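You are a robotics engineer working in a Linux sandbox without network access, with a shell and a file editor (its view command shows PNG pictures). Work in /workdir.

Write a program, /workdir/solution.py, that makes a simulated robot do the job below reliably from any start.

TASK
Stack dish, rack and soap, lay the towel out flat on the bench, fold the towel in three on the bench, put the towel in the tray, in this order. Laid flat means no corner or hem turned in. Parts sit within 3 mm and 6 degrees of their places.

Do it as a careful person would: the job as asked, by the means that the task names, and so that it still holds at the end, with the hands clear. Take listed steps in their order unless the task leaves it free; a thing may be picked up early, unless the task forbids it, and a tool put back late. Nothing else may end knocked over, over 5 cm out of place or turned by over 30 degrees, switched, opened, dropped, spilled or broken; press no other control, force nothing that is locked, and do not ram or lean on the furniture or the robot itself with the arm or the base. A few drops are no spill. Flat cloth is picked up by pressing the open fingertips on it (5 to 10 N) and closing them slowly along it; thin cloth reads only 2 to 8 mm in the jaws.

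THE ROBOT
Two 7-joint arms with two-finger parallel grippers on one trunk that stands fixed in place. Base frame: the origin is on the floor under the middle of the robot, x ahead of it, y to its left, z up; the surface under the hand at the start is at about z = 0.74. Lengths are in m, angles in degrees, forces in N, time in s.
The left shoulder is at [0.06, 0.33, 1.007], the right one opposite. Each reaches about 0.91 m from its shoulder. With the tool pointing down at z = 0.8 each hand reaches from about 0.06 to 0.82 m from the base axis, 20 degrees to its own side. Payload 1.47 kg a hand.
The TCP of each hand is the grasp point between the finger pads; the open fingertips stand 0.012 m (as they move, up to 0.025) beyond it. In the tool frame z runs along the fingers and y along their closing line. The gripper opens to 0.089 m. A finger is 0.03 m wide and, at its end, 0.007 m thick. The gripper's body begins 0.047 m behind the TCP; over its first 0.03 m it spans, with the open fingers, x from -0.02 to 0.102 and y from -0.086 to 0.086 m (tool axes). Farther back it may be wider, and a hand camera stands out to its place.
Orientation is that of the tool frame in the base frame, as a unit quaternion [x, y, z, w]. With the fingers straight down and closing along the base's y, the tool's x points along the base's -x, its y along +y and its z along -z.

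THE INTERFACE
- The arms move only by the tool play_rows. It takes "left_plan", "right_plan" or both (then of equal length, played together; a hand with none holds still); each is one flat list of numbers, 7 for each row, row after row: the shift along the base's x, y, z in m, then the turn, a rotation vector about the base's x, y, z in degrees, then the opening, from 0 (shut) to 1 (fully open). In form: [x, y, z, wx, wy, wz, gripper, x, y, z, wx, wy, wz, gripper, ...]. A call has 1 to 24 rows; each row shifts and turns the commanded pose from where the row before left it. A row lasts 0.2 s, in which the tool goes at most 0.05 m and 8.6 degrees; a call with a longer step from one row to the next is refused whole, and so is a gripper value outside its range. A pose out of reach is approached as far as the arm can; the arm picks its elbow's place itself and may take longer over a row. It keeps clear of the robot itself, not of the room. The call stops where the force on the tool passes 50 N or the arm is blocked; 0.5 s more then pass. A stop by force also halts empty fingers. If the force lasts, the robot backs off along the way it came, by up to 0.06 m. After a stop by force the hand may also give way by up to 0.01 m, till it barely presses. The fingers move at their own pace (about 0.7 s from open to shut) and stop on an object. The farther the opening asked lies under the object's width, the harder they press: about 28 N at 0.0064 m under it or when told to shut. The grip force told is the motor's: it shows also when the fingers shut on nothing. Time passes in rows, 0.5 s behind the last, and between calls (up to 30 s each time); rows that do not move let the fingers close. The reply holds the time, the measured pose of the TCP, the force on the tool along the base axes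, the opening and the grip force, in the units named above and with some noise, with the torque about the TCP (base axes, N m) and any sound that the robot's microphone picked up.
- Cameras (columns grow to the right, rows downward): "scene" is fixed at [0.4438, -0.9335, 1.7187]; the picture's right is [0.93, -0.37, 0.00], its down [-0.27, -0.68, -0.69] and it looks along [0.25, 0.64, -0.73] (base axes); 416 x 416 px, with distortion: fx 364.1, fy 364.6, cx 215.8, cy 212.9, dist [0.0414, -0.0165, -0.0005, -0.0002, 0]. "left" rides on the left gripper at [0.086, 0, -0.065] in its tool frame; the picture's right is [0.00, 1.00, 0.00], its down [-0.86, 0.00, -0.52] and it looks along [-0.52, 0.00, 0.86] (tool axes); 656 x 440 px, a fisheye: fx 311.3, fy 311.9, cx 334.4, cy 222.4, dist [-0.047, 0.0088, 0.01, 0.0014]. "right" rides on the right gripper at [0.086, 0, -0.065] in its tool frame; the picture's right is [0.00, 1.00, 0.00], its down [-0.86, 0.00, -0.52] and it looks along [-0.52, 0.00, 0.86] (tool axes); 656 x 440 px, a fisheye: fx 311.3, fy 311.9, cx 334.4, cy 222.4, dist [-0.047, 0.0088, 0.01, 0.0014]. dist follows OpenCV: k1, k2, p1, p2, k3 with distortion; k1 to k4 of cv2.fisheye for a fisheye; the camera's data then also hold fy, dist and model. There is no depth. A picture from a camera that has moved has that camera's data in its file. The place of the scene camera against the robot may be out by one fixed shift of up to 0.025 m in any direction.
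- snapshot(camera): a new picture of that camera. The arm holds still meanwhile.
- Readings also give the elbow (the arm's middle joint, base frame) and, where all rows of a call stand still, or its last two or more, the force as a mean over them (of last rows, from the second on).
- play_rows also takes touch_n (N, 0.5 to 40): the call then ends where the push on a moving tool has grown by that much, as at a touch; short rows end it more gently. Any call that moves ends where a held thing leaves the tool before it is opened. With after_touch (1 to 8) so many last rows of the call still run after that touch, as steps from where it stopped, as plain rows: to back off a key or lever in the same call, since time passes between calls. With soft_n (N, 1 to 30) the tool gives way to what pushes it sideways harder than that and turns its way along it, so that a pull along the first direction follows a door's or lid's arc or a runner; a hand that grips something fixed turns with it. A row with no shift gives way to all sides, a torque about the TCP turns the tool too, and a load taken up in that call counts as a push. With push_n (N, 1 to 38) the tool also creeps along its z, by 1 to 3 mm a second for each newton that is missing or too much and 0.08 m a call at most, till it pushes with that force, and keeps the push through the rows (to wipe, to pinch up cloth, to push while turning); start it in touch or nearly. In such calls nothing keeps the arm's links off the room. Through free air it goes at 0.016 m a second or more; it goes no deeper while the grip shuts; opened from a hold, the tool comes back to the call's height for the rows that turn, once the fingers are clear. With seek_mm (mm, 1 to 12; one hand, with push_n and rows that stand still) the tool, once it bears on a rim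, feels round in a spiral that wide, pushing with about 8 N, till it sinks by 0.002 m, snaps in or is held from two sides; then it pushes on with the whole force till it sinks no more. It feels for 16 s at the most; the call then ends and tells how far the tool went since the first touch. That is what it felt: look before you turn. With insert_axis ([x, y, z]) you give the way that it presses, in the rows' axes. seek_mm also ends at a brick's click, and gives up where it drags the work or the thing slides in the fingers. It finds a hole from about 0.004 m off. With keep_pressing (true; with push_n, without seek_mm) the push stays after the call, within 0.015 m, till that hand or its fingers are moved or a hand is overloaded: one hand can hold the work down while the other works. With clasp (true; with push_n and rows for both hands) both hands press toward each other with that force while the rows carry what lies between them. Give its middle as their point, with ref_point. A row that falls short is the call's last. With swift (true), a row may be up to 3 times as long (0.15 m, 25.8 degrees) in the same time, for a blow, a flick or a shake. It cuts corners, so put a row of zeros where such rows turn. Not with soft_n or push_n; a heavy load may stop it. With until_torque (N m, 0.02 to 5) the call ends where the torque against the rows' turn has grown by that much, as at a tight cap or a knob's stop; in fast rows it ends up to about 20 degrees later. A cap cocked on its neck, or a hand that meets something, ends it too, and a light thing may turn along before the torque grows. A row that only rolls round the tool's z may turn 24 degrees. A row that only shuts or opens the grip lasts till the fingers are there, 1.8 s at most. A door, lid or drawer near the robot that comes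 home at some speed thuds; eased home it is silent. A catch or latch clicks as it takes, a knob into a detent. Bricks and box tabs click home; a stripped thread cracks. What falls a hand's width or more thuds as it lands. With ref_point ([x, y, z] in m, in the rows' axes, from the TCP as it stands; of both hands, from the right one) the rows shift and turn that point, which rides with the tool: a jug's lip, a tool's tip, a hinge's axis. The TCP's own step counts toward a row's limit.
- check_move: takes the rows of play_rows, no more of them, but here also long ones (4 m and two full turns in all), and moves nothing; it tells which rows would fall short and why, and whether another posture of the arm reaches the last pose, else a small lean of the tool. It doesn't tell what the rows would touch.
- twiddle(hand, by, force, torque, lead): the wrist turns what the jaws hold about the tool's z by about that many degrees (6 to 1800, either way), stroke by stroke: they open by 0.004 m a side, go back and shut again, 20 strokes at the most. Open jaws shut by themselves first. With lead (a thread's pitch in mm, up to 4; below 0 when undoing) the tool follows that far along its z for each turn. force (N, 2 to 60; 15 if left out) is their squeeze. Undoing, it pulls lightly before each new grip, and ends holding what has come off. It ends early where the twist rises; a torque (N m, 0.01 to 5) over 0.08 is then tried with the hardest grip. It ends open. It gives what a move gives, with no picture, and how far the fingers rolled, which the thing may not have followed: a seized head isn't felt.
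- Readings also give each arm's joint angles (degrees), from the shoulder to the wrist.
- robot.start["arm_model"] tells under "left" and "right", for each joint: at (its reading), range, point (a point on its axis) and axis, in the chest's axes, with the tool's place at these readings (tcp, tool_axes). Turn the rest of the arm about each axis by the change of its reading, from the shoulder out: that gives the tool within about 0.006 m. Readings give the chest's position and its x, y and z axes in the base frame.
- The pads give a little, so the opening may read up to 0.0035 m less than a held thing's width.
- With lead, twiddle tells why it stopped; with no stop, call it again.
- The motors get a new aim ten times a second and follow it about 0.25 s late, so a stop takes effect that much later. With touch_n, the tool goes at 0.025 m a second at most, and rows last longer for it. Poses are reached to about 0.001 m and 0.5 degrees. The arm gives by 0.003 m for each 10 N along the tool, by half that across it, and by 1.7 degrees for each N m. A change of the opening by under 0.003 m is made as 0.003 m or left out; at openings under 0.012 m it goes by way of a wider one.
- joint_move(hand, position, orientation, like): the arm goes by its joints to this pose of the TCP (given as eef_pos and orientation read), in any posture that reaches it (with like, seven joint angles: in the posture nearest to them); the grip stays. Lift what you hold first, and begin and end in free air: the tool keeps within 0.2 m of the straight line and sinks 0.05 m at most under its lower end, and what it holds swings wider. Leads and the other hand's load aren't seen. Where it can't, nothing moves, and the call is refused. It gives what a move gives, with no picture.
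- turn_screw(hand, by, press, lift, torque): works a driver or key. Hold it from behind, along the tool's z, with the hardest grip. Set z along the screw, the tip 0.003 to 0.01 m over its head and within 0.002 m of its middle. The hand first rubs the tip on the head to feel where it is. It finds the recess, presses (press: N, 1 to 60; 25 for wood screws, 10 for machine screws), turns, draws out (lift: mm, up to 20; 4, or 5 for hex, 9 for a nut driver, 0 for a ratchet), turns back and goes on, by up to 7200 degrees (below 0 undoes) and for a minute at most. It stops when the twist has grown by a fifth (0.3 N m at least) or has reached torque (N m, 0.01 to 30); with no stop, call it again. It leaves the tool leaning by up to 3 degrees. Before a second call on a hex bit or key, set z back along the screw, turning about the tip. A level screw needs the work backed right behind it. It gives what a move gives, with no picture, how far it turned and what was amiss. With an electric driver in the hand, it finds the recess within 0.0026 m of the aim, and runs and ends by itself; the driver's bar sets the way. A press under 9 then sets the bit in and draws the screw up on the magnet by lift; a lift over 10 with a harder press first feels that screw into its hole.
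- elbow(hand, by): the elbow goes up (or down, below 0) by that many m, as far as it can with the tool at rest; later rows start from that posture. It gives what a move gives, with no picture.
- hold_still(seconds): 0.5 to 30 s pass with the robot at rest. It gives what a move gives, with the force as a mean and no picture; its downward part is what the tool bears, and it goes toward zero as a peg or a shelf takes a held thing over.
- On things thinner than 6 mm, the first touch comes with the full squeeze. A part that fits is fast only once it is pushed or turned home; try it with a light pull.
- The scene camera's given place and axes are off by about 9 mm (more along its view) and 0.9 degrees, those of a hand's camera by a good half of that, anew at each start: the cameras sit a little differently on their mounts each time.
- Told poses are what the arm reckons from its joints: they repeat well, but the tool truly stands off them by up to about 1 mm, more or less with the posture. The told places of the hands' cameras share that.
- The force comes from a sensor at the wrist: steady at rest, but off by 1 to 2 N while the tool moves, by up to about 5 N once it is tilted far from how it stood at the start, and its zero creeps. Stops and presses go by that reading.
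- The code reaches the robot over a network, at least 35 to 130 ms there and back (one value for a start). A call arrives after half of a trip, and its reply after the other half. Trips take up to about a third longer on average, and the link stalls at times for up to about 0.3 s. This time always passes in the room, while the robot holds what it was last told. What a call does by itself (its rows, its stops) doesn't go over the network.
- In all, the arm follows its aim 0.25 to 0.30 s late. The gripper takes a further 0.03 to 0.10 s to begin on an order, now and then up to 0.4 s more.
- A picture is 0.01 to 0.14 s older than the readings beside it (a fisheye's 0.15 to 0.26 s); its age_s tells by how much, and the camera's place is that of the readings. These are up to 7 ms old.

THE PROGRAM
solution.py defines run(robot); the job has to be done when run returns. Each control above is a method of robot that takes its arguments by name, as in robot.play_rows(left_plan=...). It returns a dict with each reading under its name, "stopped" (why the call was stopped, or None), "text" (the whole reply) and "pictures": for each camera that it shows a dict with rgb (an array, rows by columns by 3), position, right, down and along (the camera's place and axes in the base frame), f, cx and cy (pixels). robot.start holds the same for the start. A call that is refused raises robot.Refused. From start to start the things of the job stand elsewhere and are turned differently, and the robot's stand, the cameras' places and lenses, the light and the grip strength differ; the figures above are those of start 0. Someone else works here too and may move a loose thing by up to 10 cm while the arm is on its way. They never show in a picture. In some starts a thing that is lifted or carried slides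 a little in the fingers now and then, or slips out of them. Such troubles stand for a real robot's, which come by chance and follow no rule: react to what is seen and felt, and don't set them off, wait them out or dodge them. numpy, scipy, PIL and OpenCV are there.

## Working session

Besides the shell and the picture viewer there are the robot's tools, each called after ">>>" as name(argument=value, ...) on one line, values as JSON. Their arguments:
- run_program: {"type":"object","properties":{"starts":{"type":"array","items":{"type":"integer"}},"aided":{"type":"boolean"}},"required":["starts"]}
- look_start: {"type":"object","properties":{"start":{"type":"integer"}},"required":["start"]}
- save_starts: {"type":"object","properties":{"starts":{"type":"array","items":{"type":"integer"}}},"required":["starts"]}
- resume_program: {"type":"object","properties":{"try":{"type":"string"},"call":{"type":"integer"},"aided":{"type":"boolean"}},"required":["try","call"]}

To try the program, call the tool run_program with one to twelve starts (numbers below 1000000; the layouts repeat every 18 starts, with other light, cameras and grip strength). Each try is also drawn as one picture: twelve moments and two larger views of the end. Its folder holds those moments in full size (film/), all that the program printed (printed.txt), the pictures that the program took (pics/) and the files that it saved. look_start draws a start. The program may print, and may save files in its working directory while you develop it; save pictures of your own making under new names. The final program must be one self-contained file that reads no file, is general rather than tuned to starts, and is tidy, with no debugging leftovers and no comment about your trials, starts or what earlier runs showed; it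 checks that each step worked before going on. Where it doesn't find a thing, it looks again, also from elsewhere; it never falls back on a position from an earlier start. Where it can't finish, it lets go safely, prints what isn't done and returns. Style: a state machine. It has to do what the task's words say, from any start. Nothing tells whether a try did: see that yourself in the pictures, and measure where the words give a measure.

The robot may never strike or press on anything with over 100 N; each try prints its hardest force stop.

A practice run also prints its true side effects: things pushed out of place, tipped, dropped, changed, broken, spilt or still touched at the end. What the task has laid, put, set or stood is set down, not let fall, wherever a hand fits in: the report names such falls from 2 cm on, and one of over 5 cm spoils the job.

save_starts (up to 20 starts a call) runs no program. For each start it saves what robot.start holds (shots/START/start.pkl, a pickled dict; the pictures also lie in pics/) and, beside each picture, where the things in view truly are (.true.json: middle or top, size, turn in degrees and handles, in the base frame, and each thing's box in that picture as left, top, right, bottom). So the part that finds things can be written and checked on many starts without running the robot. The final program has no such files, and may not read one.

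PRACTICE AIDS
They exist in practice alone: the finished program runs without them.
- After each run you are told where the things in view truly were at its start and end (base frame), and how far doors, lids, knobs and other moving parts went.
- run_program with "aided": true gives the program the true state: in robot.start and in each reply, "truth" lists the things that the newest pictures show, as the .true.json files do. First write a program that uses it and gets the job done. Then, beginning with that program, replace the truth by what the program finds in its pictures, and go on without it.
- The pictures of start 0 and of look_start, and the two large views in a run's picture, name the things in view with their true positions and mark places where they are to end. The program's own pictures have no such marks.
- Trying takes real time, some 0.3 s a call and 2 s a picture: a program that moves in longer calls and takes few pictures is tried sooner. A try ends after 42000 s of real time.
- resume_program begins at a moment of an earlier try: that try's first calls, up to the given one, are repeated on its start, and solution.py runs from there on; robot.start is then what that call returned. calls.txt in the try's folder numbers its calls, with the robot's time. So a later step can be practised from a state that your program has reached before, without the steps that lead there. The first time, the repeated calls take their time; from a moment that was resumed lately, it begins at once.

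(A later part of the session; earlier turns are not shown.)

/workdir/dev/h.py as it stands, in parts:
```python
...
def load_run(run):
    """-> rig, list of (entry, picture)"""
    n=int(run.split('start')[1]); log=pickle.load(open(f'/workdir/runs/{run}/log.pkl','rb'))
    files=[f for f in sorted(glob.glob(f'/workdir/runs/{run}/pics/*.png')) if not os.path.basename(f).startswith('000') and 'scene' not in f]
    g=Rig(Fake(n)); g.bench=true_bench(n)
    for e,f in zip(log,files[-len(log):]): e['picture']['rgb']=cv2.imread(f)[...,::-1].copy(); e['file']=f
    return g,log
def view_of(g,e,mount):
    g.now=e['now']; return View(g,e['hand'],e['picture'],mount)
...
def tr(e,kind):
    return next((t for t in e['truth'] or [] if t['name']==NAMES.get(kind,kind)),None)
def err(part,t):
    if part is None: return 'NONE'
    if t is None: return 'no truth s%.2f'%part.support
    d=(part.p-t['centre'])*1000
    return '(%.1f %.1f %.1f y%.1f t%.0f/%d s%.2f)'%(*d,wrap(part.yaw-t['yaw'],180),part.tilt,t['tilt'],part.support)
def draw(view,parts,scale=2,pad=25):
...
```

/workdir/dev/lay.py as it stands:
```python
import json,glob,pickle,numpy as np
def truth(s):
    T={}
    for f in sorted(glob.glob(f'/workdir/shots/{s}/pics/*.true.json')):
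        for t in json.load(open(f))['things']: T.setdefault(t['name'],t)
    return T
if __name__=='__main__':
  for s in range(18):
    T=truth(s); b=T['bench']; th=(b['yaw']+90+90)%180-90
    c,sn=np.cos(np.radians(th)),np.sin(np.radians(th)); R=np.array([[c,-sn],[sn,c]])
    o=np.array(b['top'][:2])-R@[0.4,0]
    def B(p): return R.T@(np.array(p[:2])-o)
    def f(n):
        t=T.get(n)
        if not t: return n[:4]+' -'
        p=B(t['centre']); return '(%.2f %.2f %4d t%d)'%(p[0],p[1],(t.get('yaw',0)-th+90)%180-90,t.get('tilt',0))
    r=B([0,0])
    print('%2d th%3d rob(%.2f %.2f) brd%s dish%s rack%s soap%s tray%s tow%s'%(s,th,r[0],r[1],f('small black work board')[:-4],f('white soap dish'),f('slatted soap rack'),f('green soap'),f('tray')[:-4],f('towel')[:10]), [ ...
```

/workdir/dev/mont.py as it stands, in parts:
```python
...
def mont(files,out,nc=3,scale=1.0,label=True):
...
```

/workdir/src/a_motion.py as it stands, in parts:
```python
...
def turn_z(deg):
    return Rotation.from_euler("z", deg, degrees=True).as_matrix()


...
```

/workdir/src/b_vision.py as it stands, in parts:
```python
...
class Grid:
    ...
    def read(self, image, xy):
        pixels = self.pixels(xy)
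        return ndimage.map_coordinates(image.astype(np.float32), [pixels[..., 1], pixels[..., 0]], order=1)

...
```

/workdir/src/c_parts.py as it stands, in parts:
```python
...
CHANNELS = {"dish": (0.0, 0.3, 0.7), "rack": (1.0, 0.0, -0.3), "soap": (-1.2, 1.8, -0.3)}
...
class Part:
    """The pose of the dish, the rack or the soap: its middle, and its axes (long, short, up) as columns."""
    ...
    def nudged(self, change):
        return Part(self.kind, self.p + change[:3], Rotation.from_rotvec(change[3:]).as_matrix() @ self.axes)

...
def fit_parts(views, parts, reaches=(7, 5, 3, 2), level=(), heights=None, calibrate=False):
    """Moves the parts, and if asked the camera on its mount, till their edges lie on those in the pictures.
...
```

```bash
cd /workdir && cat src/e_stack.py
```

```text
# ---------------------------------------------------------------- stacking

GRIP_DEPTH = {"dish": 0.011, "rack": 0.008, "soap": 0.015}
RACK_SEAT = DISH_FLOOR + (SIZES["rack"][2] - SIZES["dish"][2]) / 2
SOAP_SEAT = RACK_SEAT + (SIZES["rack"][2] + SIZES["soap"][2]) / 2
CARRY_Z = BOARD_Z + 0.062


def grasps(part):
    """Ways to take a part, as (cost, TCP, tool axes, opening before, width held)."""
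    long, short, up = part.axes.T
    top = part.p + part.size[2] / 2 * up
    holds = []
    if part.kind == "dish":
        for side, shift in itertools.product((1, -1), (0.0, 0.02, -0.02)):
            wall = top + side * (part.size[1] - DISH_WALL) / 2 * short + shift * long
            holds += [(20 * abs(shift) + cost, wall, long, DISH_WALL, room, 0.0) for room, cost in ((0.01, 0), (0.005, 0.5))]
    else:
        width = part.size[1] if part.kind == "soap" else 2 * SLATS[-1] + SLAT_WIDTH
        pitches = (0.0, 18.0, -18.0) if part.kind == "soap" else (0.0,)
        for shift, (room, cost), pitch in itertools.product((0.0, 0.012, -0.012), ((0.008, 0), (0.004, 0.5)), pitches):
            holds.append((60 * abs(shift) + cost + abs(pitch) / 20, top + shift * long, long, width, room, pitch))
        if part.kind == "soap":
            holds.append((2.0, top, short, part.size[0], 0.006, 0.0))
    for (cost, point, edge, width, room, pitch), sign in itertools.product(holds, (1, -1)):
        closing = np.cross(-up, sign * edge)
        axes = Rotation.from_rotvec(pitch * closing, degrees=True).as_matrix() @ np.c_[sign * edge, closing, -up]
        tcp = point - GRIP_DEPTH[part.kind] * up - tip_reach(width) * axes[:, 2]
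        yield cost, tcp, axes, min(width + 2 * room, FULL_OPENING), width


def finger_room(tcp, axes, opening, obstacles):
    """The gap between the open fingers and those obstacles, given as (patch, top), that reach up to them."""
    gap = 0.05
    for side in (1, -1):
        tip = tcp + axes @ [0.0, side * (opening / 2 + 0.005), 0.022]
        finger = Patch(tip, bearing(axes[:, 0]), (0.032, 0.012))
        gap = min([gap] + [finger.gap_to(patch) for patch, top in obstacles if top > tip[2] - 0.003])
    return gap


def obstacle(part):
    return part.patch, part.p[2] + np.abs(part.axes[2]) @ part.size / 2


def carried(tool, part, goal):
    """The tool's pose that brings a held part to the goal."""
    turn = goal.axes @ part.axes.T
    return Pose.from_axes(goal.p + turn @ (tool.p - part.p), turn @ tool.axes, tool.yaw + wrap(goal.yaw - part.yaw))


def riding(part, before, after):
    """Where a held part is after the tool has moved."""
    turn = after.axes @ before.axes.T
    return Part(part.kind, after.p + turn @ (part.p - before.p), turn @ part.axes)


def offset(part, goal):
    """How far a part is from its goal: level distance, height, and turn in degrees."""
    return length((part.p - goal.p)[:2]), abs(part.p[2] - goal.p[2]), abs(wrap(part.yaw - goal.yaw, 180))


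class Stacker:
    """Finds, takes and sets down the dish, the rack and the soap with one hand."""

    def __init__(self, rig, eyes, hand, board):
        self.rig, self.eyes, self.hand, self.board = rig, eyes, hand, board
        self.parts = {}
        self.rack_offset = np.zeros(3)

    def survey(self):
        """Looks at the parts from all round, which also tells how the camera sits on its mount."""
        rig, side, views = self.rig, SIDE[self.hand], []
        out = heading(rig.arm[self.hand].azimuth(self.board.middle))
        for ahead, height, turn, lean in ((-0.07, 0.29, 125, 15), (0.0, 0.38, 85, 22), (0.10, 0.29, 20, 28), (0.02, 0.28, -55, 5)):
            views.append(self.eyes.look_over(self.hand, self.board.middle + ahead * out, height, side * turn, lean))
        found = [next(filter(None, (find_part(v, kind, rig.bench, self.board.middle, 0.28) for v in views[1:])), None)
                 for kind in SIZES]
        if sum(part is not None for part in found) < 2:
            raise Trouble("the parts are not in sight")
        self.parts = {part.kind: part for part in calibrate(views, [part for part in found if part])}
        self.board = find_board(views[1:3], rig.bench) or self.board
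        return views

    def search(self, kind):
        """Finds a part anew, from one place after another."""
        last = self.parts[kind].p[:2] if kind in self.parts else self.board.middle
        bench = self.rig.bench
        for target, height, turn in ((last, 0.27, 70), (self.board.middle, 0.38, 85), (last, 0.33, 0),
                                     (bench.place([-0.2, 0.1 * SIDE[self.hand]]), 0.4, 85)):
            view = self.eyes.look_over(self.hand, target, height, SIDE[self.hand] * turn, 22)
            part = find_part(view, kind, bench, target, height * 0.7)
            if part:
                self.parts[kind] = part
                return part
        raise Trouble(f"the {kind} is not to be found")

    def recheck(self, view, kind):
        """The part's pose in a new picture, or None. Whatever else has moved is noted too."""
        for other in self.parts:
            known = self.parts[other]
            fitted = fit_parts([view], list(self.parts.values()), (5, 3, 2))[list(self.parts).index(other)]
            if fitted.support < 0.8 and other == kind:
                fitted = find_part(view, kind, self.rig.bench, known.p, 0.17, known.p[2] + 0.008)
                if fitted is None:
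                    return None
            if other == kind:
                self.parts[kind] = fitted
        return self.parts[kind]

    def obstacles(self, kind):
        return [obstacle(part) for part in self.parts.values() if part.kind != kind] + [(self.board, BOARD_Z)]

    def site_cost(self, dish):
        """How ill a level dish would stand here, or None if it cannot."""
        bench, board, patch = self.rig.bench, self.board, dish.patch
        others = [part for part in self.parts.values() if part.kind != "dish"]
        gap = min([0.03] + [patch.gap_to(part.patch) for part in others])
        reach = length(patch.middle - self.rig.arm[self.hand].shoulder[:2])
        if gap < 0.007 or not 0.29 < reach < 0.68 or bench.gap(patch.corners()).max() > -0.02:
            return None
        if dish.p[2] > BOARD_Z + 0.003 and board.gap(patch.middle) < -0.026:
            cost = 40 * np.maximum(board.gap(patch.corners()), 0.0).max()
        elif dish.p[2] < BOARD_Z + 0.003 and board.gap_to(patch) > 0.008:
            cost = 2.0
        else:
            return None
        for part in others:
            if not any(finger_room(tcp, axes, opening, [obstacle(dish)]) > 0.005
                       for _, tcp, axes, opening, _ in grasps(part)):
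                return None
        inward = SIDE[self.hand] * (bench.local(board.middle)[1] - bench.local(patch.corners())[:, 1]).max()
        to_wall = bench.size[1] / 2 - abs(bench.local(patch.middle)[1])
        return cost + 40 * (0.03 - gap) + 30 * max(inward - 0.06, 0.0) + 40 * max(0.2 - to_wall, 0.0) + 8 * max(0.36 - reach, 0.0)

    def dish_site(self):
        """Where the dish should go to stand firm and out of the towel's way; None if it stands well."""
        dish, sites = self.parts["dish"], []
        spots = [(u, v, BOARD_Z) for u in np.arange(-0.1, 0.101, 0.01) for v in (-0.045, -0.03, -0.015, 0.0, 0.015, 0.03, 0.045)]
        spots += [(u, v, BENCH_Z) for u in (-0.22, -0.2, 0.2, 0.22) for v in (-0.04, 0.0, 0.04)]
        for (u, v, z), turn in itertools.product(spots, (0, 90)):
            yaw = dish.yaw + wrap(self.board.angle + turn - dish.yaw, 180)
            site = Part("dish", at(self.board.place([u, v]), z + dish.size[2] / 2), turn_z(yaw))
            cost = self.site_cost(site)
            if cost is not None:
                sites.append((cost + abs(yaw - dish.yaw) / 300 + length(site.p - dish.p), site))
        here = self.site_cost(dish) if dish.tilt < 3 else None
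        if not sites and here is None:
            raise Trouble("there is no room for the dish")
        cost, site = min(sites, key=lambda pair: pair[0], default=(np.inf, None))
        return None if here is not None and here < cost + 0.5 else site

    def seat(self, kind):
        """The place of the rack in the dish, or of the soap on the rack."""
        dish = self.parts["dish"]
        local = [0.0, 0.0, RACK_SEAT] if kind == "rack" else self.rack_offset / 2 + [0.0, 0.0, SOAP_SEAT]
        return Part(kind, dish.place(local), dish.axes)

    def plans(self, part, goal):
        """Paths that take the part to the goal, the easiest first, each with its grasp."""
        arm, found = self.rig.arm[self.hand], []
        goals = [goal] if part.kind == "dish" else [goal, goal.nudged(np.r_[0, 0, 0, np.pi * goal.axes[:, 2]])]
        for (cost, tcp, axes, opening, width), end in itertools.product(grasps(part), goals):
            room = finger_room(tcp, axes, opening, self.obstacles(part.kind))
            grasp = Pose.from_axes(tcp, axes, arm.azimuth(tcp))
            drop = carried(grasp, part, end)
            if part.kind == "dish":
                room = min(room, finger_room(drop.p, drop.axes, opening, self.obstacles(part.kind)))
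            if room > 0.002:
                cost += abs(drop.yaw - grasp.yaw) / 200 + 100 * max(0.006 - room, 0.0)
                cost += sum(abs(SIDE[self.hand] * (p.yaw - arm.azimuth(p.p)) - 20) for p in (grasp, drop)) / 300
                path = [grasp.backed(0.06), grasp, grasp.raised(0.04), drop.raised(0.04), drop, drop.raised(0.06)]
                found.append((cost, path, opening, width))
        return [plan[1:] for plan in sorted(found, key=lambda plan: plan[0])]

    def take(self, kind, goal):
        """Takes a part up, once two looks agree on where it lies. Gives its pose in the hand's grip."""
        rig, hand = self.rig, self.hand
        for _ in range(5):
            part = self.parts.get(kind) or self.search(kind)
            path, opening, width = rig.pick(hand, self.plans(part, goal))
            self.eyes.rise(hand, path[0].p[2])
            rig.go(hand, path[0], path[1:], grip=FULL_OPENING / FULL_OPENING, settle=2)
            seen = self.recheck(self.eyes.look(hand), kind) or self.search(kind)
            if length(seen.p - part.p) < 0.004 and offset(seen, part)[2] < 4 and length(rig.pose(hand).p - path[0].p) < 0.01:
                break
        else:
            raise Trouble(f"the {kind} does not lie still")
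        if abs(wrap(seen.yaw - part.yaw)) > 90:
            seen = seen.nudged(np.r_[0, 0, 0, np.pi * seen.axes[:, 2]])
        grasp = carried(path[1], part, seen)
        rig.follow({hand: grasp.backed(0.028)}, step=0.015, grips={hand: opening / FULL_OPENING}, settle=1)
        again = self.recheck(self.eyes.look(hand), kind)
        if again is None or length(again.p - seen.p) > 0.003:
            raise Trouble(f"the {kind} has been moved")
        if rig.follow({hand: grasp}, step=0.004, touch_n=6):
            raise Trouble(f"the fingers met something at the {kind}")
        rig.set_grip({hand: max(width - 0.009, 0.0) / FULL_OPENING}, rows=3)
        if abs(rig.opening(hand) - width + 0.001) > 0.005:
            raise Trouble(f"the {kind} is not in the fingers")
        closing = grasp.axes[:, 1]
        tool = rig.pose(hand)
        return riding(seen, grasp, tool.moved_to(grasp.p + closing * ((tool.p - grasp.p) @ closing))), width

    def carry(self, held, width, goal, lift=0.0):
        """Moves a held part to the goal, by way of the carrying height if `lift` is given."""
        rig, before = self.rig, self.rig.pose(self.hand)
        ends = [carried(before, held, g) for g in (goal, goal.nudged(np.r_[0, 0, 0, np.pi * goal.axes[:, 2]]))]
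        ends.sort(key=lambda pose: abs(pose.yaw - before.yaw))
        paths = [[before.raised(max(lift - held.p[2], 0.01)), end.raised(max(lift - goal.p[2], 0.0)), end] if lift else [end]
                 for end in ends]
        path = rig.pick(self.hand, [([before] + path,) for path in paths])[0][1:] if lift else paths[0]
        rig.follow({self.hand: path}, step=0.02, turn=6.0, gentle=bool(lift), settle=2)
        if rig.opening(self.hand) < width - 0.006:
            raise Trouble(f"the {held.kind} has slipped out")
        return riding(held, before, rig.pose(self.hand))

    def sight(self, held):
        """The held part as it is now, from a picture that also shows how the dish stands under it."""
        view = self.eyes.look(self.hand)
        held = fit_parts([view], [held], (14, 9, 6, 4, 2))[0]
        if held.support < 0.6:
            raise Trouble(f"the {held.kind} does not show in the fingers")
        dish = fit_parts([view], [self.parts["dish"], held], (9, 6, 3, 2), level=["dish"])[0]
        if dish.support < 0.6:
            return held, None
        return held, dish

    def set_down(self, held, goal, opening):
        """Lowers a held part till it rests, and lets go."""
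        rig, hand = self.rig, self.hand
        before = rig.pose(hand)
        end = carried(before, held, goal)
        rig.follow({hand: end}, step=0.002, touch_n=5)
        short = rig.pose(hand).p[2] - end.p[2]
        if short > 0.007:
            rig.follow({hand: before}, step=0.01, settle=1)
            return False
        rig.set_grip({hand: opening / FULL_OPENING}, rows=4)
        self.parts[held.kind] = goal
        rig.follow({hand: rig.pose(hand).raised(0.06)}, step=0.012, gentle=True)
        return True

    def move_dish(self, site):
        held, width = self.take("dish", site)
        goal = site if abs(wrap(site.yaw - held.yaw)) < 120 else site.nudged(np.r_[0, 0, 0, 0, 0, np.pi])
        held = self.carry(held, width, goal.nudged(np.r_[0, 0, 0.012, 0, 0, 0]), CARRY_Z - 0.015)
        if not self.set_down(held, self.facing(goal.nudged(np.r_[0, 0, -0.002, 0, 0, 0]), held), 0.02):
            raise Trouble("something is under the dish")

    @staticmethod
    def facing(goal, held):
        return goal if abs(wrap(goal.yaw - held.yaw)) < 90 else goal.nudged(np.r_[0, 0, 0, np.pi * goal.axes[:, 2]])

    def stack(self, kind):
        """Puts the rack in the dish or the soap on the rack, steering by pictures that show both."""
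        held, width = self.take(kind, self.seat(kind))
        hover = 0.007 + (SIZES["dish"][2] - DISH_FLOOR if kind == "rack" else 0.0)
        lift = CARRY_Z
        for attempt in range(10):
            goal = self.seat(kind)
            held = self.carry(held, width, goal.nudged(np.r_[0, 0, hover, 0, 0, 0]), lift)
            held, dish = self.sight(held)
            if dish is None:
                before = self.rig.pose(self.hand)
                self.search("dish")
                held, lift = riding(held, before, self.rig.pose(self.hand)), CARRY_Z
                continue
            self.parts["dish"], lift = dish, 0.0
            goal = self.facing(self.seat(kind), held)
            aside, _, turned = offset(held, goal)
            if aside < 0.0005 + 0.0001 * attempt and turned < 0.5 + 0.1 * attempt and held.tilt < 2.5:
                stop = GRIP_DEPTH[kind] - 0.003 if kind == "rack" else -0.0015
                if self.set_down(held, goal.nudged(np.r_[0, 0, stop, 0, 0, 0]), width + 0.014):
                    return
        raise Trouble(f"the {kind} does not go into its place")

    def inspect(self, kinds):
        """Looks at the dish from above; tells for the parts named whether they sit in their places."""
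        dish = self.parts["dish"]
        turn = self.rig.easy_yaw(self.hand, dish.p, dish.yaw, 90.0, 60 * SIDE[self.hand]) - self.rig.arm[self.hand].azimuth(dish.p)
        view = self.eyes.look_over(self.hand, dish.p, 0.23, turn, 20)
        fitted = fit_parts([view], [dish] + [self.seat(kind) for kind in kinds], (8, 5, 3, 2))
        if fitted[0].support < 0.7:
            return None
        self.parts["dish"] = dish = fitted[0]
        sits = {}
        for part in fitted[1:]:
            aside, height, turned = offset(part, self.seat(part.kind))
            if part.kind == "rack":
                sits["rack"] = part.support > 0.6 and aside < 0.0025 and height < 0.003 and part.tilt < 3 and turned < 4
                if sits["rack"] and "soap" not in kinds:
                    self.rack_offset = (part.p - dish.p) @ dish.axes * [1, 1, 0]
            else:
                sits["soap"] = part.support > 0.7 and aside < 0.0016 and height < 0.006 and turned < 3
            if part.support > 0.6:
                self.parts[part.kind] = part
        return sits
```

>>> run_program(starts=[0,2,4,5], aided=true)

```text
start 0: the program ran to its end; ended at 64 s after 33 calls; force stops 0; side effects: dish rack is still touched; picture: runs/015_start0/film.png
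truly, at the start (base frame, m): white soap dish middle [0.648, 0.344, 0.762], turned 146.0 degrees; slatted soap rack middle [0.499, 0.274, 0.762], turned -81.0 degrees; green soap middle [0.407, 0.263, 0.765], turned -87.0 degrees; towel middle [0.526, 0.056, 0.764], its own corners [[0.499, -0.046, 0.743], [0.585, 0.03, 0.743], [0.617, 0.137, 0.743], [0.449, 0.002, 0.772]], 21% lying open; bench top [0.699, -0.065, 0.74], turned -94.0 degrees; tray inside top [0.519, -0.361, 0.745], turned -104.0 degrees; small black work board middle [0.511, 0.275, 0.746], turned -83.0 degrees; tray middle [0.519, -0.361, 0.754], turned -104.0 degrees
truly, at the end (base frame, m): white soap dish middle [0.61, 0.303, 0.763], turned 97.0 degrees; slatted soap rack middle [0.609, 0.303, 0.789], turned -83.0 degrees; green soap middle [0.407, 0.263, 0.765], turned -87.0 degrees; towel middle [0.526, 0.056, 0.764], its own corners [[0.499, -0.046, 0.743], [0.585, 0.03, 0.743], [0.617, 0.137, 0.743], [0.449, 0.002, 0.772]], 21% lying open; bench top [0.699, -0.065, 0.74], turned -94.0 degrees; tray inside top [0.519, -0.361, 0.745], turned -104.0 degrees; small black work board middle [0.511, 0.275, 0.746], turned -83.0 degrees; tray middle [0.519, -0.361, 0.754], turned -104.0 degrees
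trouble the rack does not show in the fingers

start 2: the program ran to its end; ended at 71 s after 40 calls; force stops 0; side effects: dish rack is still touched; picture: runs/015_start2/film.png
truly, at the start (base frame, m): white soap dish middle [0.583, 0.5, 0.762], turned -2.0 degrees; slatted soap rack middle [0.602, 0.347, 0.756], turned 103.0 degrees; green soap middle [0.411, 0.318, 0.765], turned 172.0 degrees; towel middle [0.575, 0.139, 0.767], its own corners [[0.577, 0.049, 0.743], [0.642, 0.133, 0.743], [0.635, 0.26, 0.743], [0.564, 0.068, 0.788]], 20% lying open; bench top [0.749, 0.095, 0.74], turned -78.0 degrees; tray inside top [0.637, -0.241, 0.745], turned -76.0 degrees; small black work board middle [0.462, 0.394, 0.746], turned -78.0 degrees; tray middle [0.637, -0.241, 0.754], turned -76.0 degrees
truly, at the end (base frame, m): white soap dish middle [0.457, 0.425, 0.763], turned 12.0 degrees; slatted soap rack middle [0.456, 0.425, 0.79], turned -168.0 degrees; green soap middle [0.411, 0.318, 0.765], turned 172.0 degrees; towel middle [0.575, 0.139, 0.767], its own corners [[0.577, 0.049, 0.743], [0.642, 0.133, 0.743], [0.635, 0.26, 0.743], [0.564, 0.068, 0.788]], 20% lying open; bench top [0.749, 0.095, 0.74], turned -78.0 degrees; tray inside top [0.637, -0.241, 0.745], turned -76.0 degrees; small black work board middle [0.462, 0.394, 0.746], turned -78.0 degrees; tray middle [0.637, -0.241, 0.754], turned -76.0 degrees
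trouble the rack does not show in the fingers

start 4: the program ran to its end; ended at 69 s after 36 calls; force stops 0; side effects: dish rack is still touched; picture: runs/015_start4/film.png
truly, at the start (base frame, m): white soap dish middle [0.567, 0.298, 0.763], turned -174.0 degrees; slatted soap rack middle [0.556, 0.164, 0.756], turned -94.0 degrees; green soap middle [0.344, 0.207, 0.765], turned -88.0 degrees; towel middle [0.455, -0.039, 0.764], its own corners [[0.434, -0.144, 0.743], [0.516, -0.063, 0.743], [0.536, 0.065, 0.743], [0.388, -0.096, 0.771]], 21% lying open; bench top [0.668, -0.126, 0.74], turned -92.0 degrees; tray inside top [0.481, -0.457, 0.745], turned -79.0 degrees; small black work board middle [0.448, 0.218, 0.746], turned -84.0 degrees
truly, at the end (base frame, m): white soap dish middle [0.447, 0.231, 0.763], turned -84.0 degrees; slatted soap rack middle [0.448, 0.23, 0.786], turned -84.0 degrees; green soap middle [0.344, 0.207, 0.765], turned -88.0 degrees; towel middle [0.455, -0.039, 0.764], its own corners [[0.434, -0.144, 0.743], [0.516, -0.063, 0.743], [0.536, 0.065, 0.743], [0.388, -0.096, 0.771]], 21% lying open; bench top [0.668, -0.126, 0.74], turned -92.0 degrees; tray inside top [0.481, -0.457, 0.745], turned -79.0 degrees; small black work board middle [0.448, 0.218, 0.746], turned -84.0 degrees; tray middle [0.481, -0.457, 0.754], turned -79.0 degrees
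trouble the rack does not show in the fingers

start 5: the program ran to its end; ended at 66 s after 36 calls; force stops 0; side effects: dish rack is still touched; picture: runs/015_start5/film.png
truly, at the start (base frame, m): white soap dish middle [0.534, 0.354, 0.762], turned 53.0 degrees; slatted soap rack middle [0.386, 0.231, 0.756], turned -101.0 degrees; green soap middle [0.309, 0.297, 0.765], turned -101.0 degrees; towel middle [0.371, -0.081, 0.759], its own corners [[0.384, -0.185, 0.743], [0.444, -0.097, 0.743], [0.434, 0.01, 0.746], [0.219, -0.088, 0.743]], 32% lying open; bench top [0.615, -0.083, 0.74], turned -91.0 degrees; tray inside top [0.415, -0.415, 0.745], turned -87.0 degrees; small black work board middle [0.413, 0.285, 0.746], turned -97.0 degrees; tray middle [0.415, -0.415, 0.754], turned -87.0 degrees
truly, at the end (base frame, m): white soap dish middle [0.504, 0.289, 0.763], turned 83.0 degrees; slatted soap rack middle [0.503, 0.289, 0.789], turned -98.0 degrees; green soap middle [0.309, 0.297, 0.765], turned -101.0 degrees; towel middle [0.371, -0.081, 0.759], its own corners [[0.384, -0.185, 0.743], [0.444, -0.097, 0.743], [0.434, 0.01, 0.746], [0.219, -0.088, 0.743]], 32% lying open; bench top [0.615, -0.083, 0.74], turned -91.0 degrees; tray inside top [0.415, -0.415, 0.745], turned -87.0 degrees; small black work board middle [0.413, 0.285, 0.746], turned -97.0 degrees; tray middle [0.415, -0.415, 0.754], turned -87.0 degrees
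trouble the rack does not show in the fingers
```

```bash
cd /workdir && cat runs/015_start0/debug.txt | cut -c1-260; ls runs/015_start0/pics
```

```text
# 1 play_23 t5.8 r [0.3983, -0.3538, 1.0495] F [0.0, 0.2, -0.2] op 0.0888 0.0 q 5 -27 -7 129 -3 78 3 
> survey
# 2 joint t7.9 l [0.4698, 0.2189, 0.9445] F [0.1, -0.1, 0.2] op 0.0888 0.1 q 8 1 11 118 -11 72 142 
# 3 play_3 t9.1 l [0.4688, 0.2195, 0.9458] F [0.0, 0.0, 0.1] op 0.0888 0.1 q 8 1 11 118 -10 72 142 
# 4 LOOK left [0] dish [0.648, 0.344, 0.762] y146.0 t10 rack [0.499, 0.274, 0.762] y-81.0 t0 soap [0.407, 0.263, 0.765] y-87.0 t0
# 5 play_9 t11.7 l [0.4956, 0.2141, 1.0278] F [0.3, -0.1, 0.0] op 0.0888 0.1 q 11 -2 14 110 -21 77 108 
# 6 LOOK left [1] dish [0.648, 0.344, 0.762] y146.0 t10 rack [0.499, 0.274, 0.762] y-81.0 t0 soap [0.407, 0.263, 0.765] y-87.0 t0
# 7 play_14 t15.3 l [0.563, 0.246, 0.9317] F [0.0, -0.1, 0.1] op 0.0888 0.1 q 7 -3 3 136 -27 23 45 
# 8 LOOK left [2] dish [0.648, 0.344, 0.762] y146.0 t10 rack [0.499, 0.274, 0.762] y-81.0 t0 soap [0.407, 0.263, 0.765] y-87.0 t0
# 9 play_15 t19.1 l [0.4917, 0.3366, 0.9466] F [0.2, -0.3, 0.1] op 0.0888 0.0 q 10 -7 -12 128 3 56 -67 
# 10 LOOK left [3] dish [0.648, 0.344, 0.762] y146.0 t10 rack [0.499, 0.274, 0.762] y-81.0 t0 soap [0.407, 0.263, 0.765] y-87.0 t0
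< survey (view, view, view, view)
{dish:dish[0.648  0.3432 0.7635] y-33.9 t10.0 s0.99, rack:rack[0.4996 0.2738 0.7626] y-81.4 t0.0 s0.94, soap:soap[0.407  0.263  0.7652] y-87.4 t0.0 s0.98} {'left': array([ 0.0026,  0.007 ,  0.0035, -0.0097,  0.0096,  0.005 ]), 'right': array([0., 0., 0., 0., 0
> dish_site
< dish_site dish[0.6098 0.3035 0.763 ] y-83.0 t0.0 s0.00
> take dish dish[0.6098 0.3035 0.763 ] y-83.0 t0.0 s0.00
# 11 play_8 t24.6 l [0.6416, 0.3121, 0.8501] F [0.0, -0.1, -0.1] op 0.0888 0.1 q 10 36 -12 84 8 69 -37 
# 12 LOOK left [4] dish [0.648, 0.344, 0.762] y146.0 t10 rack [0.499, 0.274, 0.762] y-81.0 t0 soap [0.407, 0.263, 0.765] y-87.0 t0
> recheck view dish
< recheck dish[0.6477 0.3438 0.7632] y-34.0 t9.6 s1.00
# 13 play_4 t26.6 l [0.6356, 0.3137, 0.8188] F [0.0, -0.1, 0.3] op 0.0267 0.0 q 10 37 -11 88 9 64 -37 
# 14 LOOK left [5] dish [0.648, 0.344, 0.762] y146.0 t10 rack [0.499, 0.274, 0.762] y-81.0 t0 soap [0.407, 0.263, 0.765] y-87.0 t0
> recheck view dish
< recheck dish[0.6477 0.3437 0.7634] y-34.0 t9.8 s0.99
# 15 play_8 t29.6 l [0.6306, 0.3111, 0.7906] F [0.0, 0.1, 0.1] op 0.0267 0.0 q 10 39 -11 90 9 60 -38 touch_n=6 
# 16 play_3 t31.9 l [0.6307, 0.3115, 0.7906] F [0.3, 0.1, 0.0] op 0.0073 27.7 q 10 39 -11 90 9 60 -38 
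< take (dish[0.6475 0.3431 0.7631] y-34.3 t9.7 s0.00, 0.0068)
# 17 play_18 t36.1 l [0.5713, 0.2985, 0.7983] F [0.2, -0.3, -1.2] op 0.0067 28.1 q 8 22 -4 118 2 40 -81 
> set_down dish[0.6095 0.3037 0.7747] y-83.1 t0.3 s0.00 dish[0.6098 0.3035 0.761 ] y-83.0 t0.0 s0.00 0.0200
# 18 play_7 t38.1 l [0.572, 0.299, 0.7871] F [-0.9, 0.5, 3.0] op 0.0067 27.3 q 7 23 -4 118 3 37 -82 touch_n=5 
# 19 play_4 t40.6 l [0.572, 0.2989, 0.7871] F [0.1, -0.2, 0.1] op 0.0205 0.2 q 7 23 -4 118 3 37 -82 
# 20 play_8 t42.8 l [0.5711, 0.2991, 0.845] F [0.0, 0.0, -0.3] op 0.0205 0.0 q 7 16 -4 117 2 45 -81 
< set_down True
> inspect ()
# 21 play_1 t43.9 l [0.5715, 0.2988, 0.8695] F [0.0, -0.4, -0.1] op 0.0205 0.1 q 7 14 -4 115 1 49 -80 
# 22 play_14 t47.5 l [0.5954, 0.2693, 0.8755] F [-0.2, 0.3, 0.5] op 0.0205 0.0 q 25 21 -16 105 -4 56 25 
# 23 play_14 t50.9 l [0.6158, 0.2437, 0.8803] F [0.0, -0.3, 0.1] op 0.0205 0.1 q 42 32 -32 94 -2 64 110 
# 24 LOOK left [6] dish [0.61, 0.303, 0.763] y97.0 t0 rack [0.499, 0.274, 0.762] y-81.0 t0 soap [0.407, 0.263, 0.765] y-87.0 t0
< inspect {}
> stack rack
> take rack rack[0.6101 0.3024 0.7681] y-83.4 t0.6 s0.00
# 25 play_6 t53.0 l [0.4995, 0.2744, 0.8446] F [0.3, -0.1, 0.1] op 0.0888 0.1 q 39 6 -32 132 5 42 101 
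# 26 LOOK left [7] dish [0.61, 0.303, 0.763] y97.0 t0 rack [0.499, 0.274, 0.762] y-81.0 t0 soap [0.407, 0.263, 0.765] y-87.0 t0
> recheck view rack
< recheck rack[0.4994 0.2735 0.762 ] y-81.3 t0.3 s0.96
# 27 play_4 t55.2 l [0.4995, 0.2735, 0.8122] F [0.2, -0.4, 0.0] op 0.074 0.1 q 38 11 -31 133 9 37 99 
# 28 LOOK left [8] dish [0.61, 0.303, 0.763] y97.0 t0 rack [0.499, 0.274, 0.762] y-81.0 t0 soap [0.407, 0.263, 0.765] y-87.0 t0
> recheck view rack
< recheck rack[0.4984 0.2736 0.7622] y-81.4 t0.9 s0.87
# 29 play_7 t58.1 l [0.4992, 0.2733, 0.784] F [0.2, -0.2, 0.0] op 0.074 0.1 q 37 15 -29 134 13 33 96 touch_n=6 
# 30 play_3 t59.9 l [0.4992, 0.273, 0.7844] F [0.2, 0.2, 1.2] op 0.0581 22.6 q 37 15 -29 134 13 33 96 
< take (rack[0.4991 0.2733 0.762 ] y-81.4 t0.1 s0.00, 0.0580)
# 31 play_15 t63.6 l [0.61, 0.3021, 0.8117] F [0.2, -0.1, -0.2] op 0.0581 22.4 q 28 30 -29 107 19 48 86 
> sight rack[0.6097 0.3024 0.7893] y-83.4 t0.7 s0.00
# 32 LOOK left [9] dish [0.61, 0.303, 0.763] y97.0 t0 rack [0.609, 0.303, 0.789] y-83.0 t1 soap [0.407, 0.263, 0.765] y-87.0 t0
< sight TROUBLE the rack does not show in the fingers
< stack TROUBLE the rack does not show in the fingers
# 33 LOOK left [10] dish [0.61, 0.303, 0.763] y97.0 t0 rack [0.609, 0.303, 0.789] y-83.0 t1 soap [0.407, 0.263, 0.765] y-87.0 t0
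000_left.json
000_left.png
000_right.json
000_right.png
000_scene.json
000_scene.png
005_left.json
005_left.png
008_left.json
008_left.png
010_left.json
010_left.png
013_left.json
013_left.png
016_left.json
016_left.png
018_left.json
018_left.png
032_left.json
032_left.png
034_left.json
034_left.png
036_left.json
036_left.png
042_left.json
042_left.png
043_left.json
043_left.png
```

```bash
cd /workdir && cat dev/h.py dev/mont.py
```

```text
"""dev header: loads the sources and gives offline helpers"""
import glob,pickle,sys,time,json,os
for _f in sorted(glob.glob('/workdir/src/[a-y]_*.py')): exec(compile(open(_f).read(),_f,'exec'))
sys.path.insert(0,'/workdir/dev')
from lay import truth
from mont import mont
np.set_printoptions(precision=3,suppress=True,linewidth=190)
class Fake:
    class Refused(Exception): pass
    def __init__(s,n): s.start=pickle.load(open(f'/workdir/shots/{n%18}/start.pkl','rb'))
def true_bench(n):
    b=truth(n%18)['bench']; return Patch(b['top'],wrap(b['yaw']+90,180),(0.8,1.2))
def true_patch(n,name):
    t=truth(n%18)[name]; return Patch(t['centre'],t['yaw'],t['size'][:2])
def load_run(run):
    """-> rig, list of (entry, picture)"""
    n=int(run.split('start')[1]); log=pickle.load(open(f'/workdir/runs/{run}/log.pkl','rb'))
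    files=[f for f in sorted(glob.glob(f'/workdir/runs/{run}/pics/*.png')) if not os.path.basename(f).startswith('000') and 'scene' not in f]
    g=Rig(Fake(n)); g.bench=true_bench(n)
    for e,f in zip(log,files[-len(log):]): e['picture']['rgb']=cv2.imread(f)[...,::-1].copy(); e['file']=f
    return g,log
def view_of(g,e,mount):
    g.now=e['now']; return View(g,e['hand'],e['picture'],mount)
NAMES={'dish':'white soap dish','rack':'slatted soap rack','soap':'green soap','board':'small black work board'}
def tr(e,kind):
    return next((t for t in e['truth'] or [] if t['name']==NAMES.get(kind,kind)),None)
def err(part,t):
    if part is None: return 'NONE'
    if t is None: return 'no truth s%.2f'%part.support
    d=(part.p-t['centre'])*1000
    return '(%.1f %.1f %.1f y%.1f t%.0f/%d s%.2f)'%(*d,wrap(part.yaw-t['yaw'],180),part.tilt,t['tilt'],part.support)
def draw(view,parts,scale=2,pad=25):
    im=cv2.resize(view.rgb[...,::-1].astype(np.uint8),None,fx=scale,fy=scale,interpolation=cv2.INTER_CUBIC); al=[]
    for p in parts:
        if p is None: continue
        px=(view.project(p.edges(view.camera()[0])[0])+0.5)*scale-0.5; al.append(px)
        for u in px: cv2.circle(im,tuple((u*4).astype(int)),4,(0,0,255),-1,cv2.LINE_AA,2)
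    if al:
        al=np.vstack(al); lo=np.maximum(al.min(0)-pad,0).astype(int); hi=(al.max(0)+pad).astype(int); im=im[lo[1]:hi[1],lo[0]:hi[0]]
    return im
import sys,cv2,numpy as np,os
def mont(files,out,nc=3,scale=1.0,label=True):
    ims=[]
    for f in files:
        im=cv2.imread(f) if isinstance(f,str) else f.copy()
        if scale!=1: im=cv2.resize(im,None,fx=scale,fy=scale,interpolation=cv2.INTER_AREA if scale<1 else cv2.INTER_CUBIC)
        if label and isinstance(f,str): cv2.putText(im,os.path.basename(f)[:-4],(3,14),0,0.5,(0,255,255),1)
        ims.append(im)
    H=max(i.shape[0] for i in ims);W=max(i.shape[1] for i in ims)
    nr=(len(ims)+nc-1)//nc
    M=np.zeros((H*nr,W*min(nc,len(ims)),3),np.uint8)
    for k,i in enumerate(ims): M[k//nc*H:k//nc*H+i.shape[0],k%nc*W:k%nc*W+i.shape[1]]=i
    cv2.imwrite(out,M)
if __name__=='__main__':
    mont(sys.argv[3:],'/workdir/pics/m.png',int(sys.argv[1]),float(sys.argv[2]))
```

```bash
cd /workdir && python3 dev/mont.py 2 1 runs/015_start0/pics/0{34,36,42}_left.png $(ls runs/015_start4/pics/*_left.png | tail -1)
```

```text
(no output)
```

View /workdir/pics/m.png

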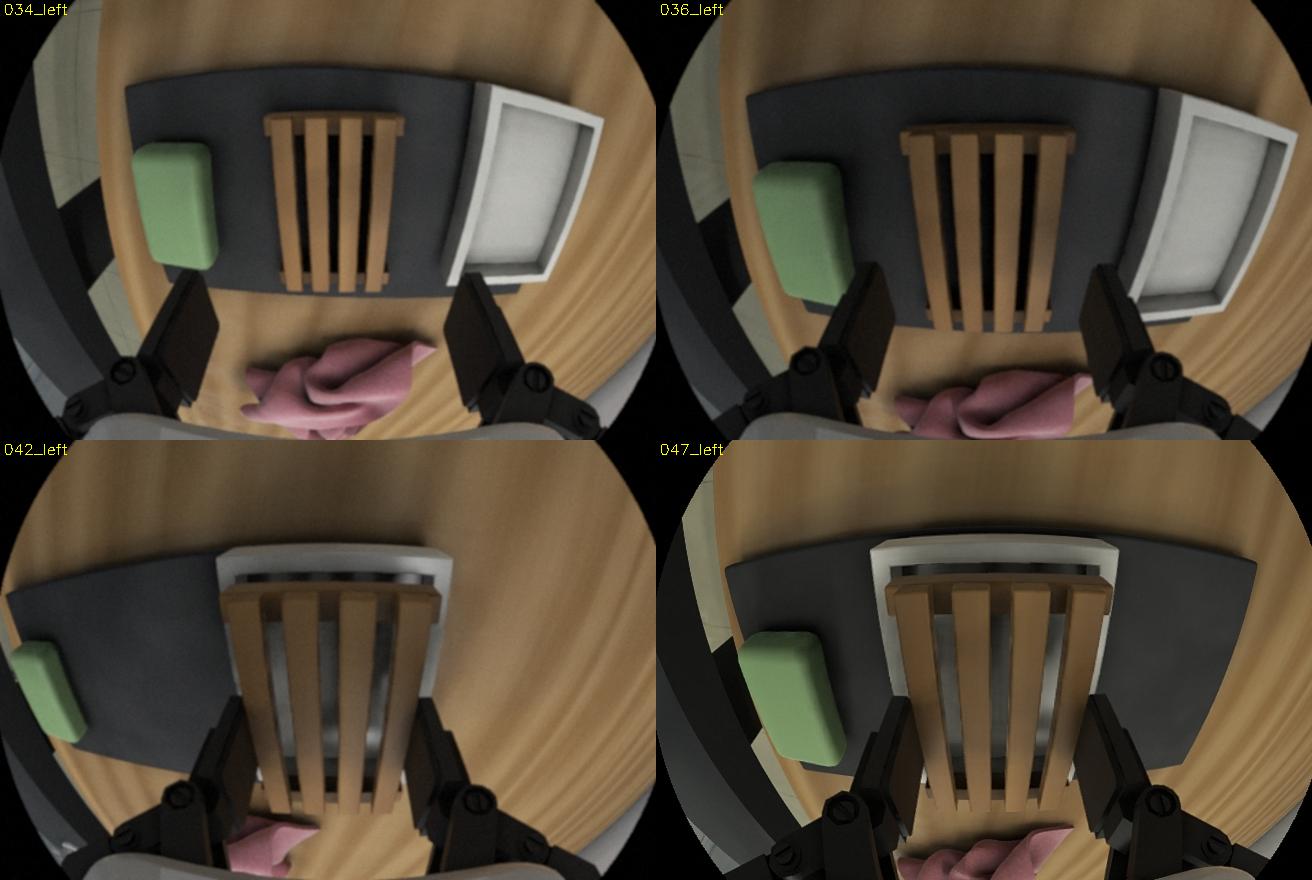

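```bash
cd /workdir && cat > dev/v4.py <<'EOF'
exec(open('/workdir/dev/h.py').read())
def tp(e,kind):
    t=tr(e,kind); return Part(kind,t['centre'],turn_z(t['yaw']))
ims=[]
for ch in [(1,0,-0.3),(1,0,-1),(1,-0.2,-0.8),(1.2,-0.6,-0.6)]:
  CHANNELS['rack']=ch; print(ch)
  for s in (0,2,4,5):
    g,log=load_run(f'015_start{s}'); m=log[-1]['mount']
    out=[]
    for e in [x for x in log if x['tag'] in('take','recheck','sight')][-4:-1]:
        v=view_of(g,e,m); r=tp(e,'rack').nudged(np.r_[0.002,-0.002,0,0,0,0.02])
        f=fit_parts([v],[r],(14,9,6,4,2))[0]; out.append(err(f,tr(e,'rack')))
    d=fit_parts([v],[tp(e,'dish').nudged(np.r_[0.001,0.001,0,0,0,0]),f],(9,6,3,2),level=['dish'],heights={'dish':0.763})[0]
    print(s,*out,'dish',err(d,tr(e,'dish')))
    if ch==(1,0,-1): ims.append(draw(v,[f,d],2))
mont(ims,'pics/m.png',4)
EOF
python3 dev/v4.py
```

```text
(1, 0, -0.3)
0 (0.4 -0.5 0.0 y-0.3 t0/0 s0.96) (-0.6 -0.4 0.2 y-0.4 t1/0 s0.87) (0.5 -0.5 1.6 y-0.3 t2/1 s0.54) dish (0.9 -0.3 0.5 y0.1 t0/0 s0.70)
2 (-0.4 -0.7 -1.1 y-0.2 t8/8 s0.88) (-0.1 -3.3 0.7 y-0.6 t4/8 s0.54) (-1.9 -0.2 0.4 y-0.2 t1/1 s0.45) dish (0.3 -0.1 0.1 y-0.2 t0/0 s0.96)
4 (0.1 -0.5 -0.4 y-0.3 t8/8 s0.96) (0.3 -0.7 -0.0 y-0.2 t8/8 s0.83) (0.5 0.5 1.1 y0.1 t1/0 s0.61) dish (0.5 -0.1 -0.0 y0.0 t0/0 s0.84)
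5 (0.2 0.3 -0.8 y-0.3 t8/8 s0.91) (-0.0 0.4 -0.5 y-0.3 t8/8 s0.86) (-0.0 -3.4 -1.1 y0.6 t5/0 s0.56) dish (-0.2 0.1 -0.3 y-0.1 t0/0 s0.87)
(1, 0, -1)
0 (0.3 -0.3 0.4 y-0.3 t1/0 s0.88) (-0.6 -0.1 0.1 y-0.3 t1/0 s0.85) (0.6 -0.5 0.6 y-0.4 t1/1 s0.61) dish (0.7 -0.3 0.6 y0.1 t0/0 s0.71)
2 (-0.5 -0.4 -0.7 y-0.3 t8/8 s0.95) (-0.0 -0.6 -0.3 y-0.2 t8/8 s0.85) (-0.4 0.3 -0.8 y-0.5 t1/1 s0.61) dish (0.3 -0.1 0.1 y-0.2 t0/0 s0.96)
4 (0.2 -0.4 -0.2 y-0.3 t8/8 s0.99) (0.3 -0.5 0.1 y-0.2 t8/8 s0.88) (0.6 0.1 -0.2 y0.0 t1/0 s0.76) dish (0.6 -0.1 -0.1 y0.1 t0/0 s0.83)
5 (0.2 0.6 -0.3 y-0.3 t8/8 s0.93) (-0.6 -2.0 0.5 y-0.4 t2/8 s0.63) (-0.5 -7.1 -0.2 y0.4 t1/0 s0.48) dish (-0.3 0.1 -0.3 y-0.1 t0/0 s0.81)
(1, -0.2, -0.8)
0 (0.4 -0.3 0.4 y-0.3 t1/0 s0.91) (-0.6 -0.1 0.1 y-0.3 t1/0 s0.83) (1.8 -9.7 0.1 y-0.4 t0/1 s0.47) dish (0.7 -0.3 0.7 y0.1 t0/0 s0.63)
2 (-0.5 -0.4 -0.7 y-0.3 t8/8 s0.91) (-0.0 -0.6 -0.2 y-0.2 t8/8 s0.75) (0.2 0.5 -0.8 y-0.4 t2/1 s0.54) dish (0.3 -0.0 -0.0 y-0.2 t0/0 s0.92)
4 (0.2 -0.4 -0.2 y-0.3 t8/8 s0.99) (0.2 -0.4 0.1 y-0.2 t8/8 s0.85) (0.6 0.1 -0.2 y0.0 t1/0 s0.75) dish (0.6 -0.1 -0.1 y0.1 t0/0 s0.83)
5 (0.2 0.6 -0.2 y-0.3 t8/8 s0.91) (-0.6 -2.0 0.5 y-0.4 t2/8 s0.61) (-0.7 -8.1 -1.2 y0.5 t1/0 s0.49) dish (-0.3 0.1 -0.3 y-0.1 t0/0 s0.81)
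(1.2, -0.6, -0.6)
0 (0.4 -0.3 0.4 y-0.3 t0/0 s0.89) (-0.6 -0.1 0.1 y-0.3 t1/0 s0.83) (0.5 0.1 0.6 y-0.4 t2/1 s0.61) dish (0.7 -0.3 0.6 y0.1 t0/0 s0.71)
2 (-0.5 -0.4 -0.7 y-0.3 t8/8 s0.88) (-0.0 -0.6 -0.2 y-0.2 t8/8 s0.77) (0.2 0.5 -0.8 y-0.4 t2/1 s0.54) dish (0.3 -0.0 -0.0 y-0.2 t0/0 s0.92)
4 (0.2 -0.4 -0.2 y-0.3 t8/8 s0.99) (0.2 -0.5 0.1 y-0.2 t8/8 s0.85) (0.6 0.1 -0.2 y0.0 t1/0 s0.74) dish (0.6 -0.1 -0.1 y0.1 t0/0 s0.83)
5 (0.2 0.6 -0.2 y-0.3 t9/8 s0.92) (0.0 0.5 -0.5 y-0.3 t8/8 s0.80) (-0.7 -8.1 -1.2 y0.4 t1/0 s0.49) dish (-0.3 0.1 -0.3 y-0.1 t0/0 s0.81)
```

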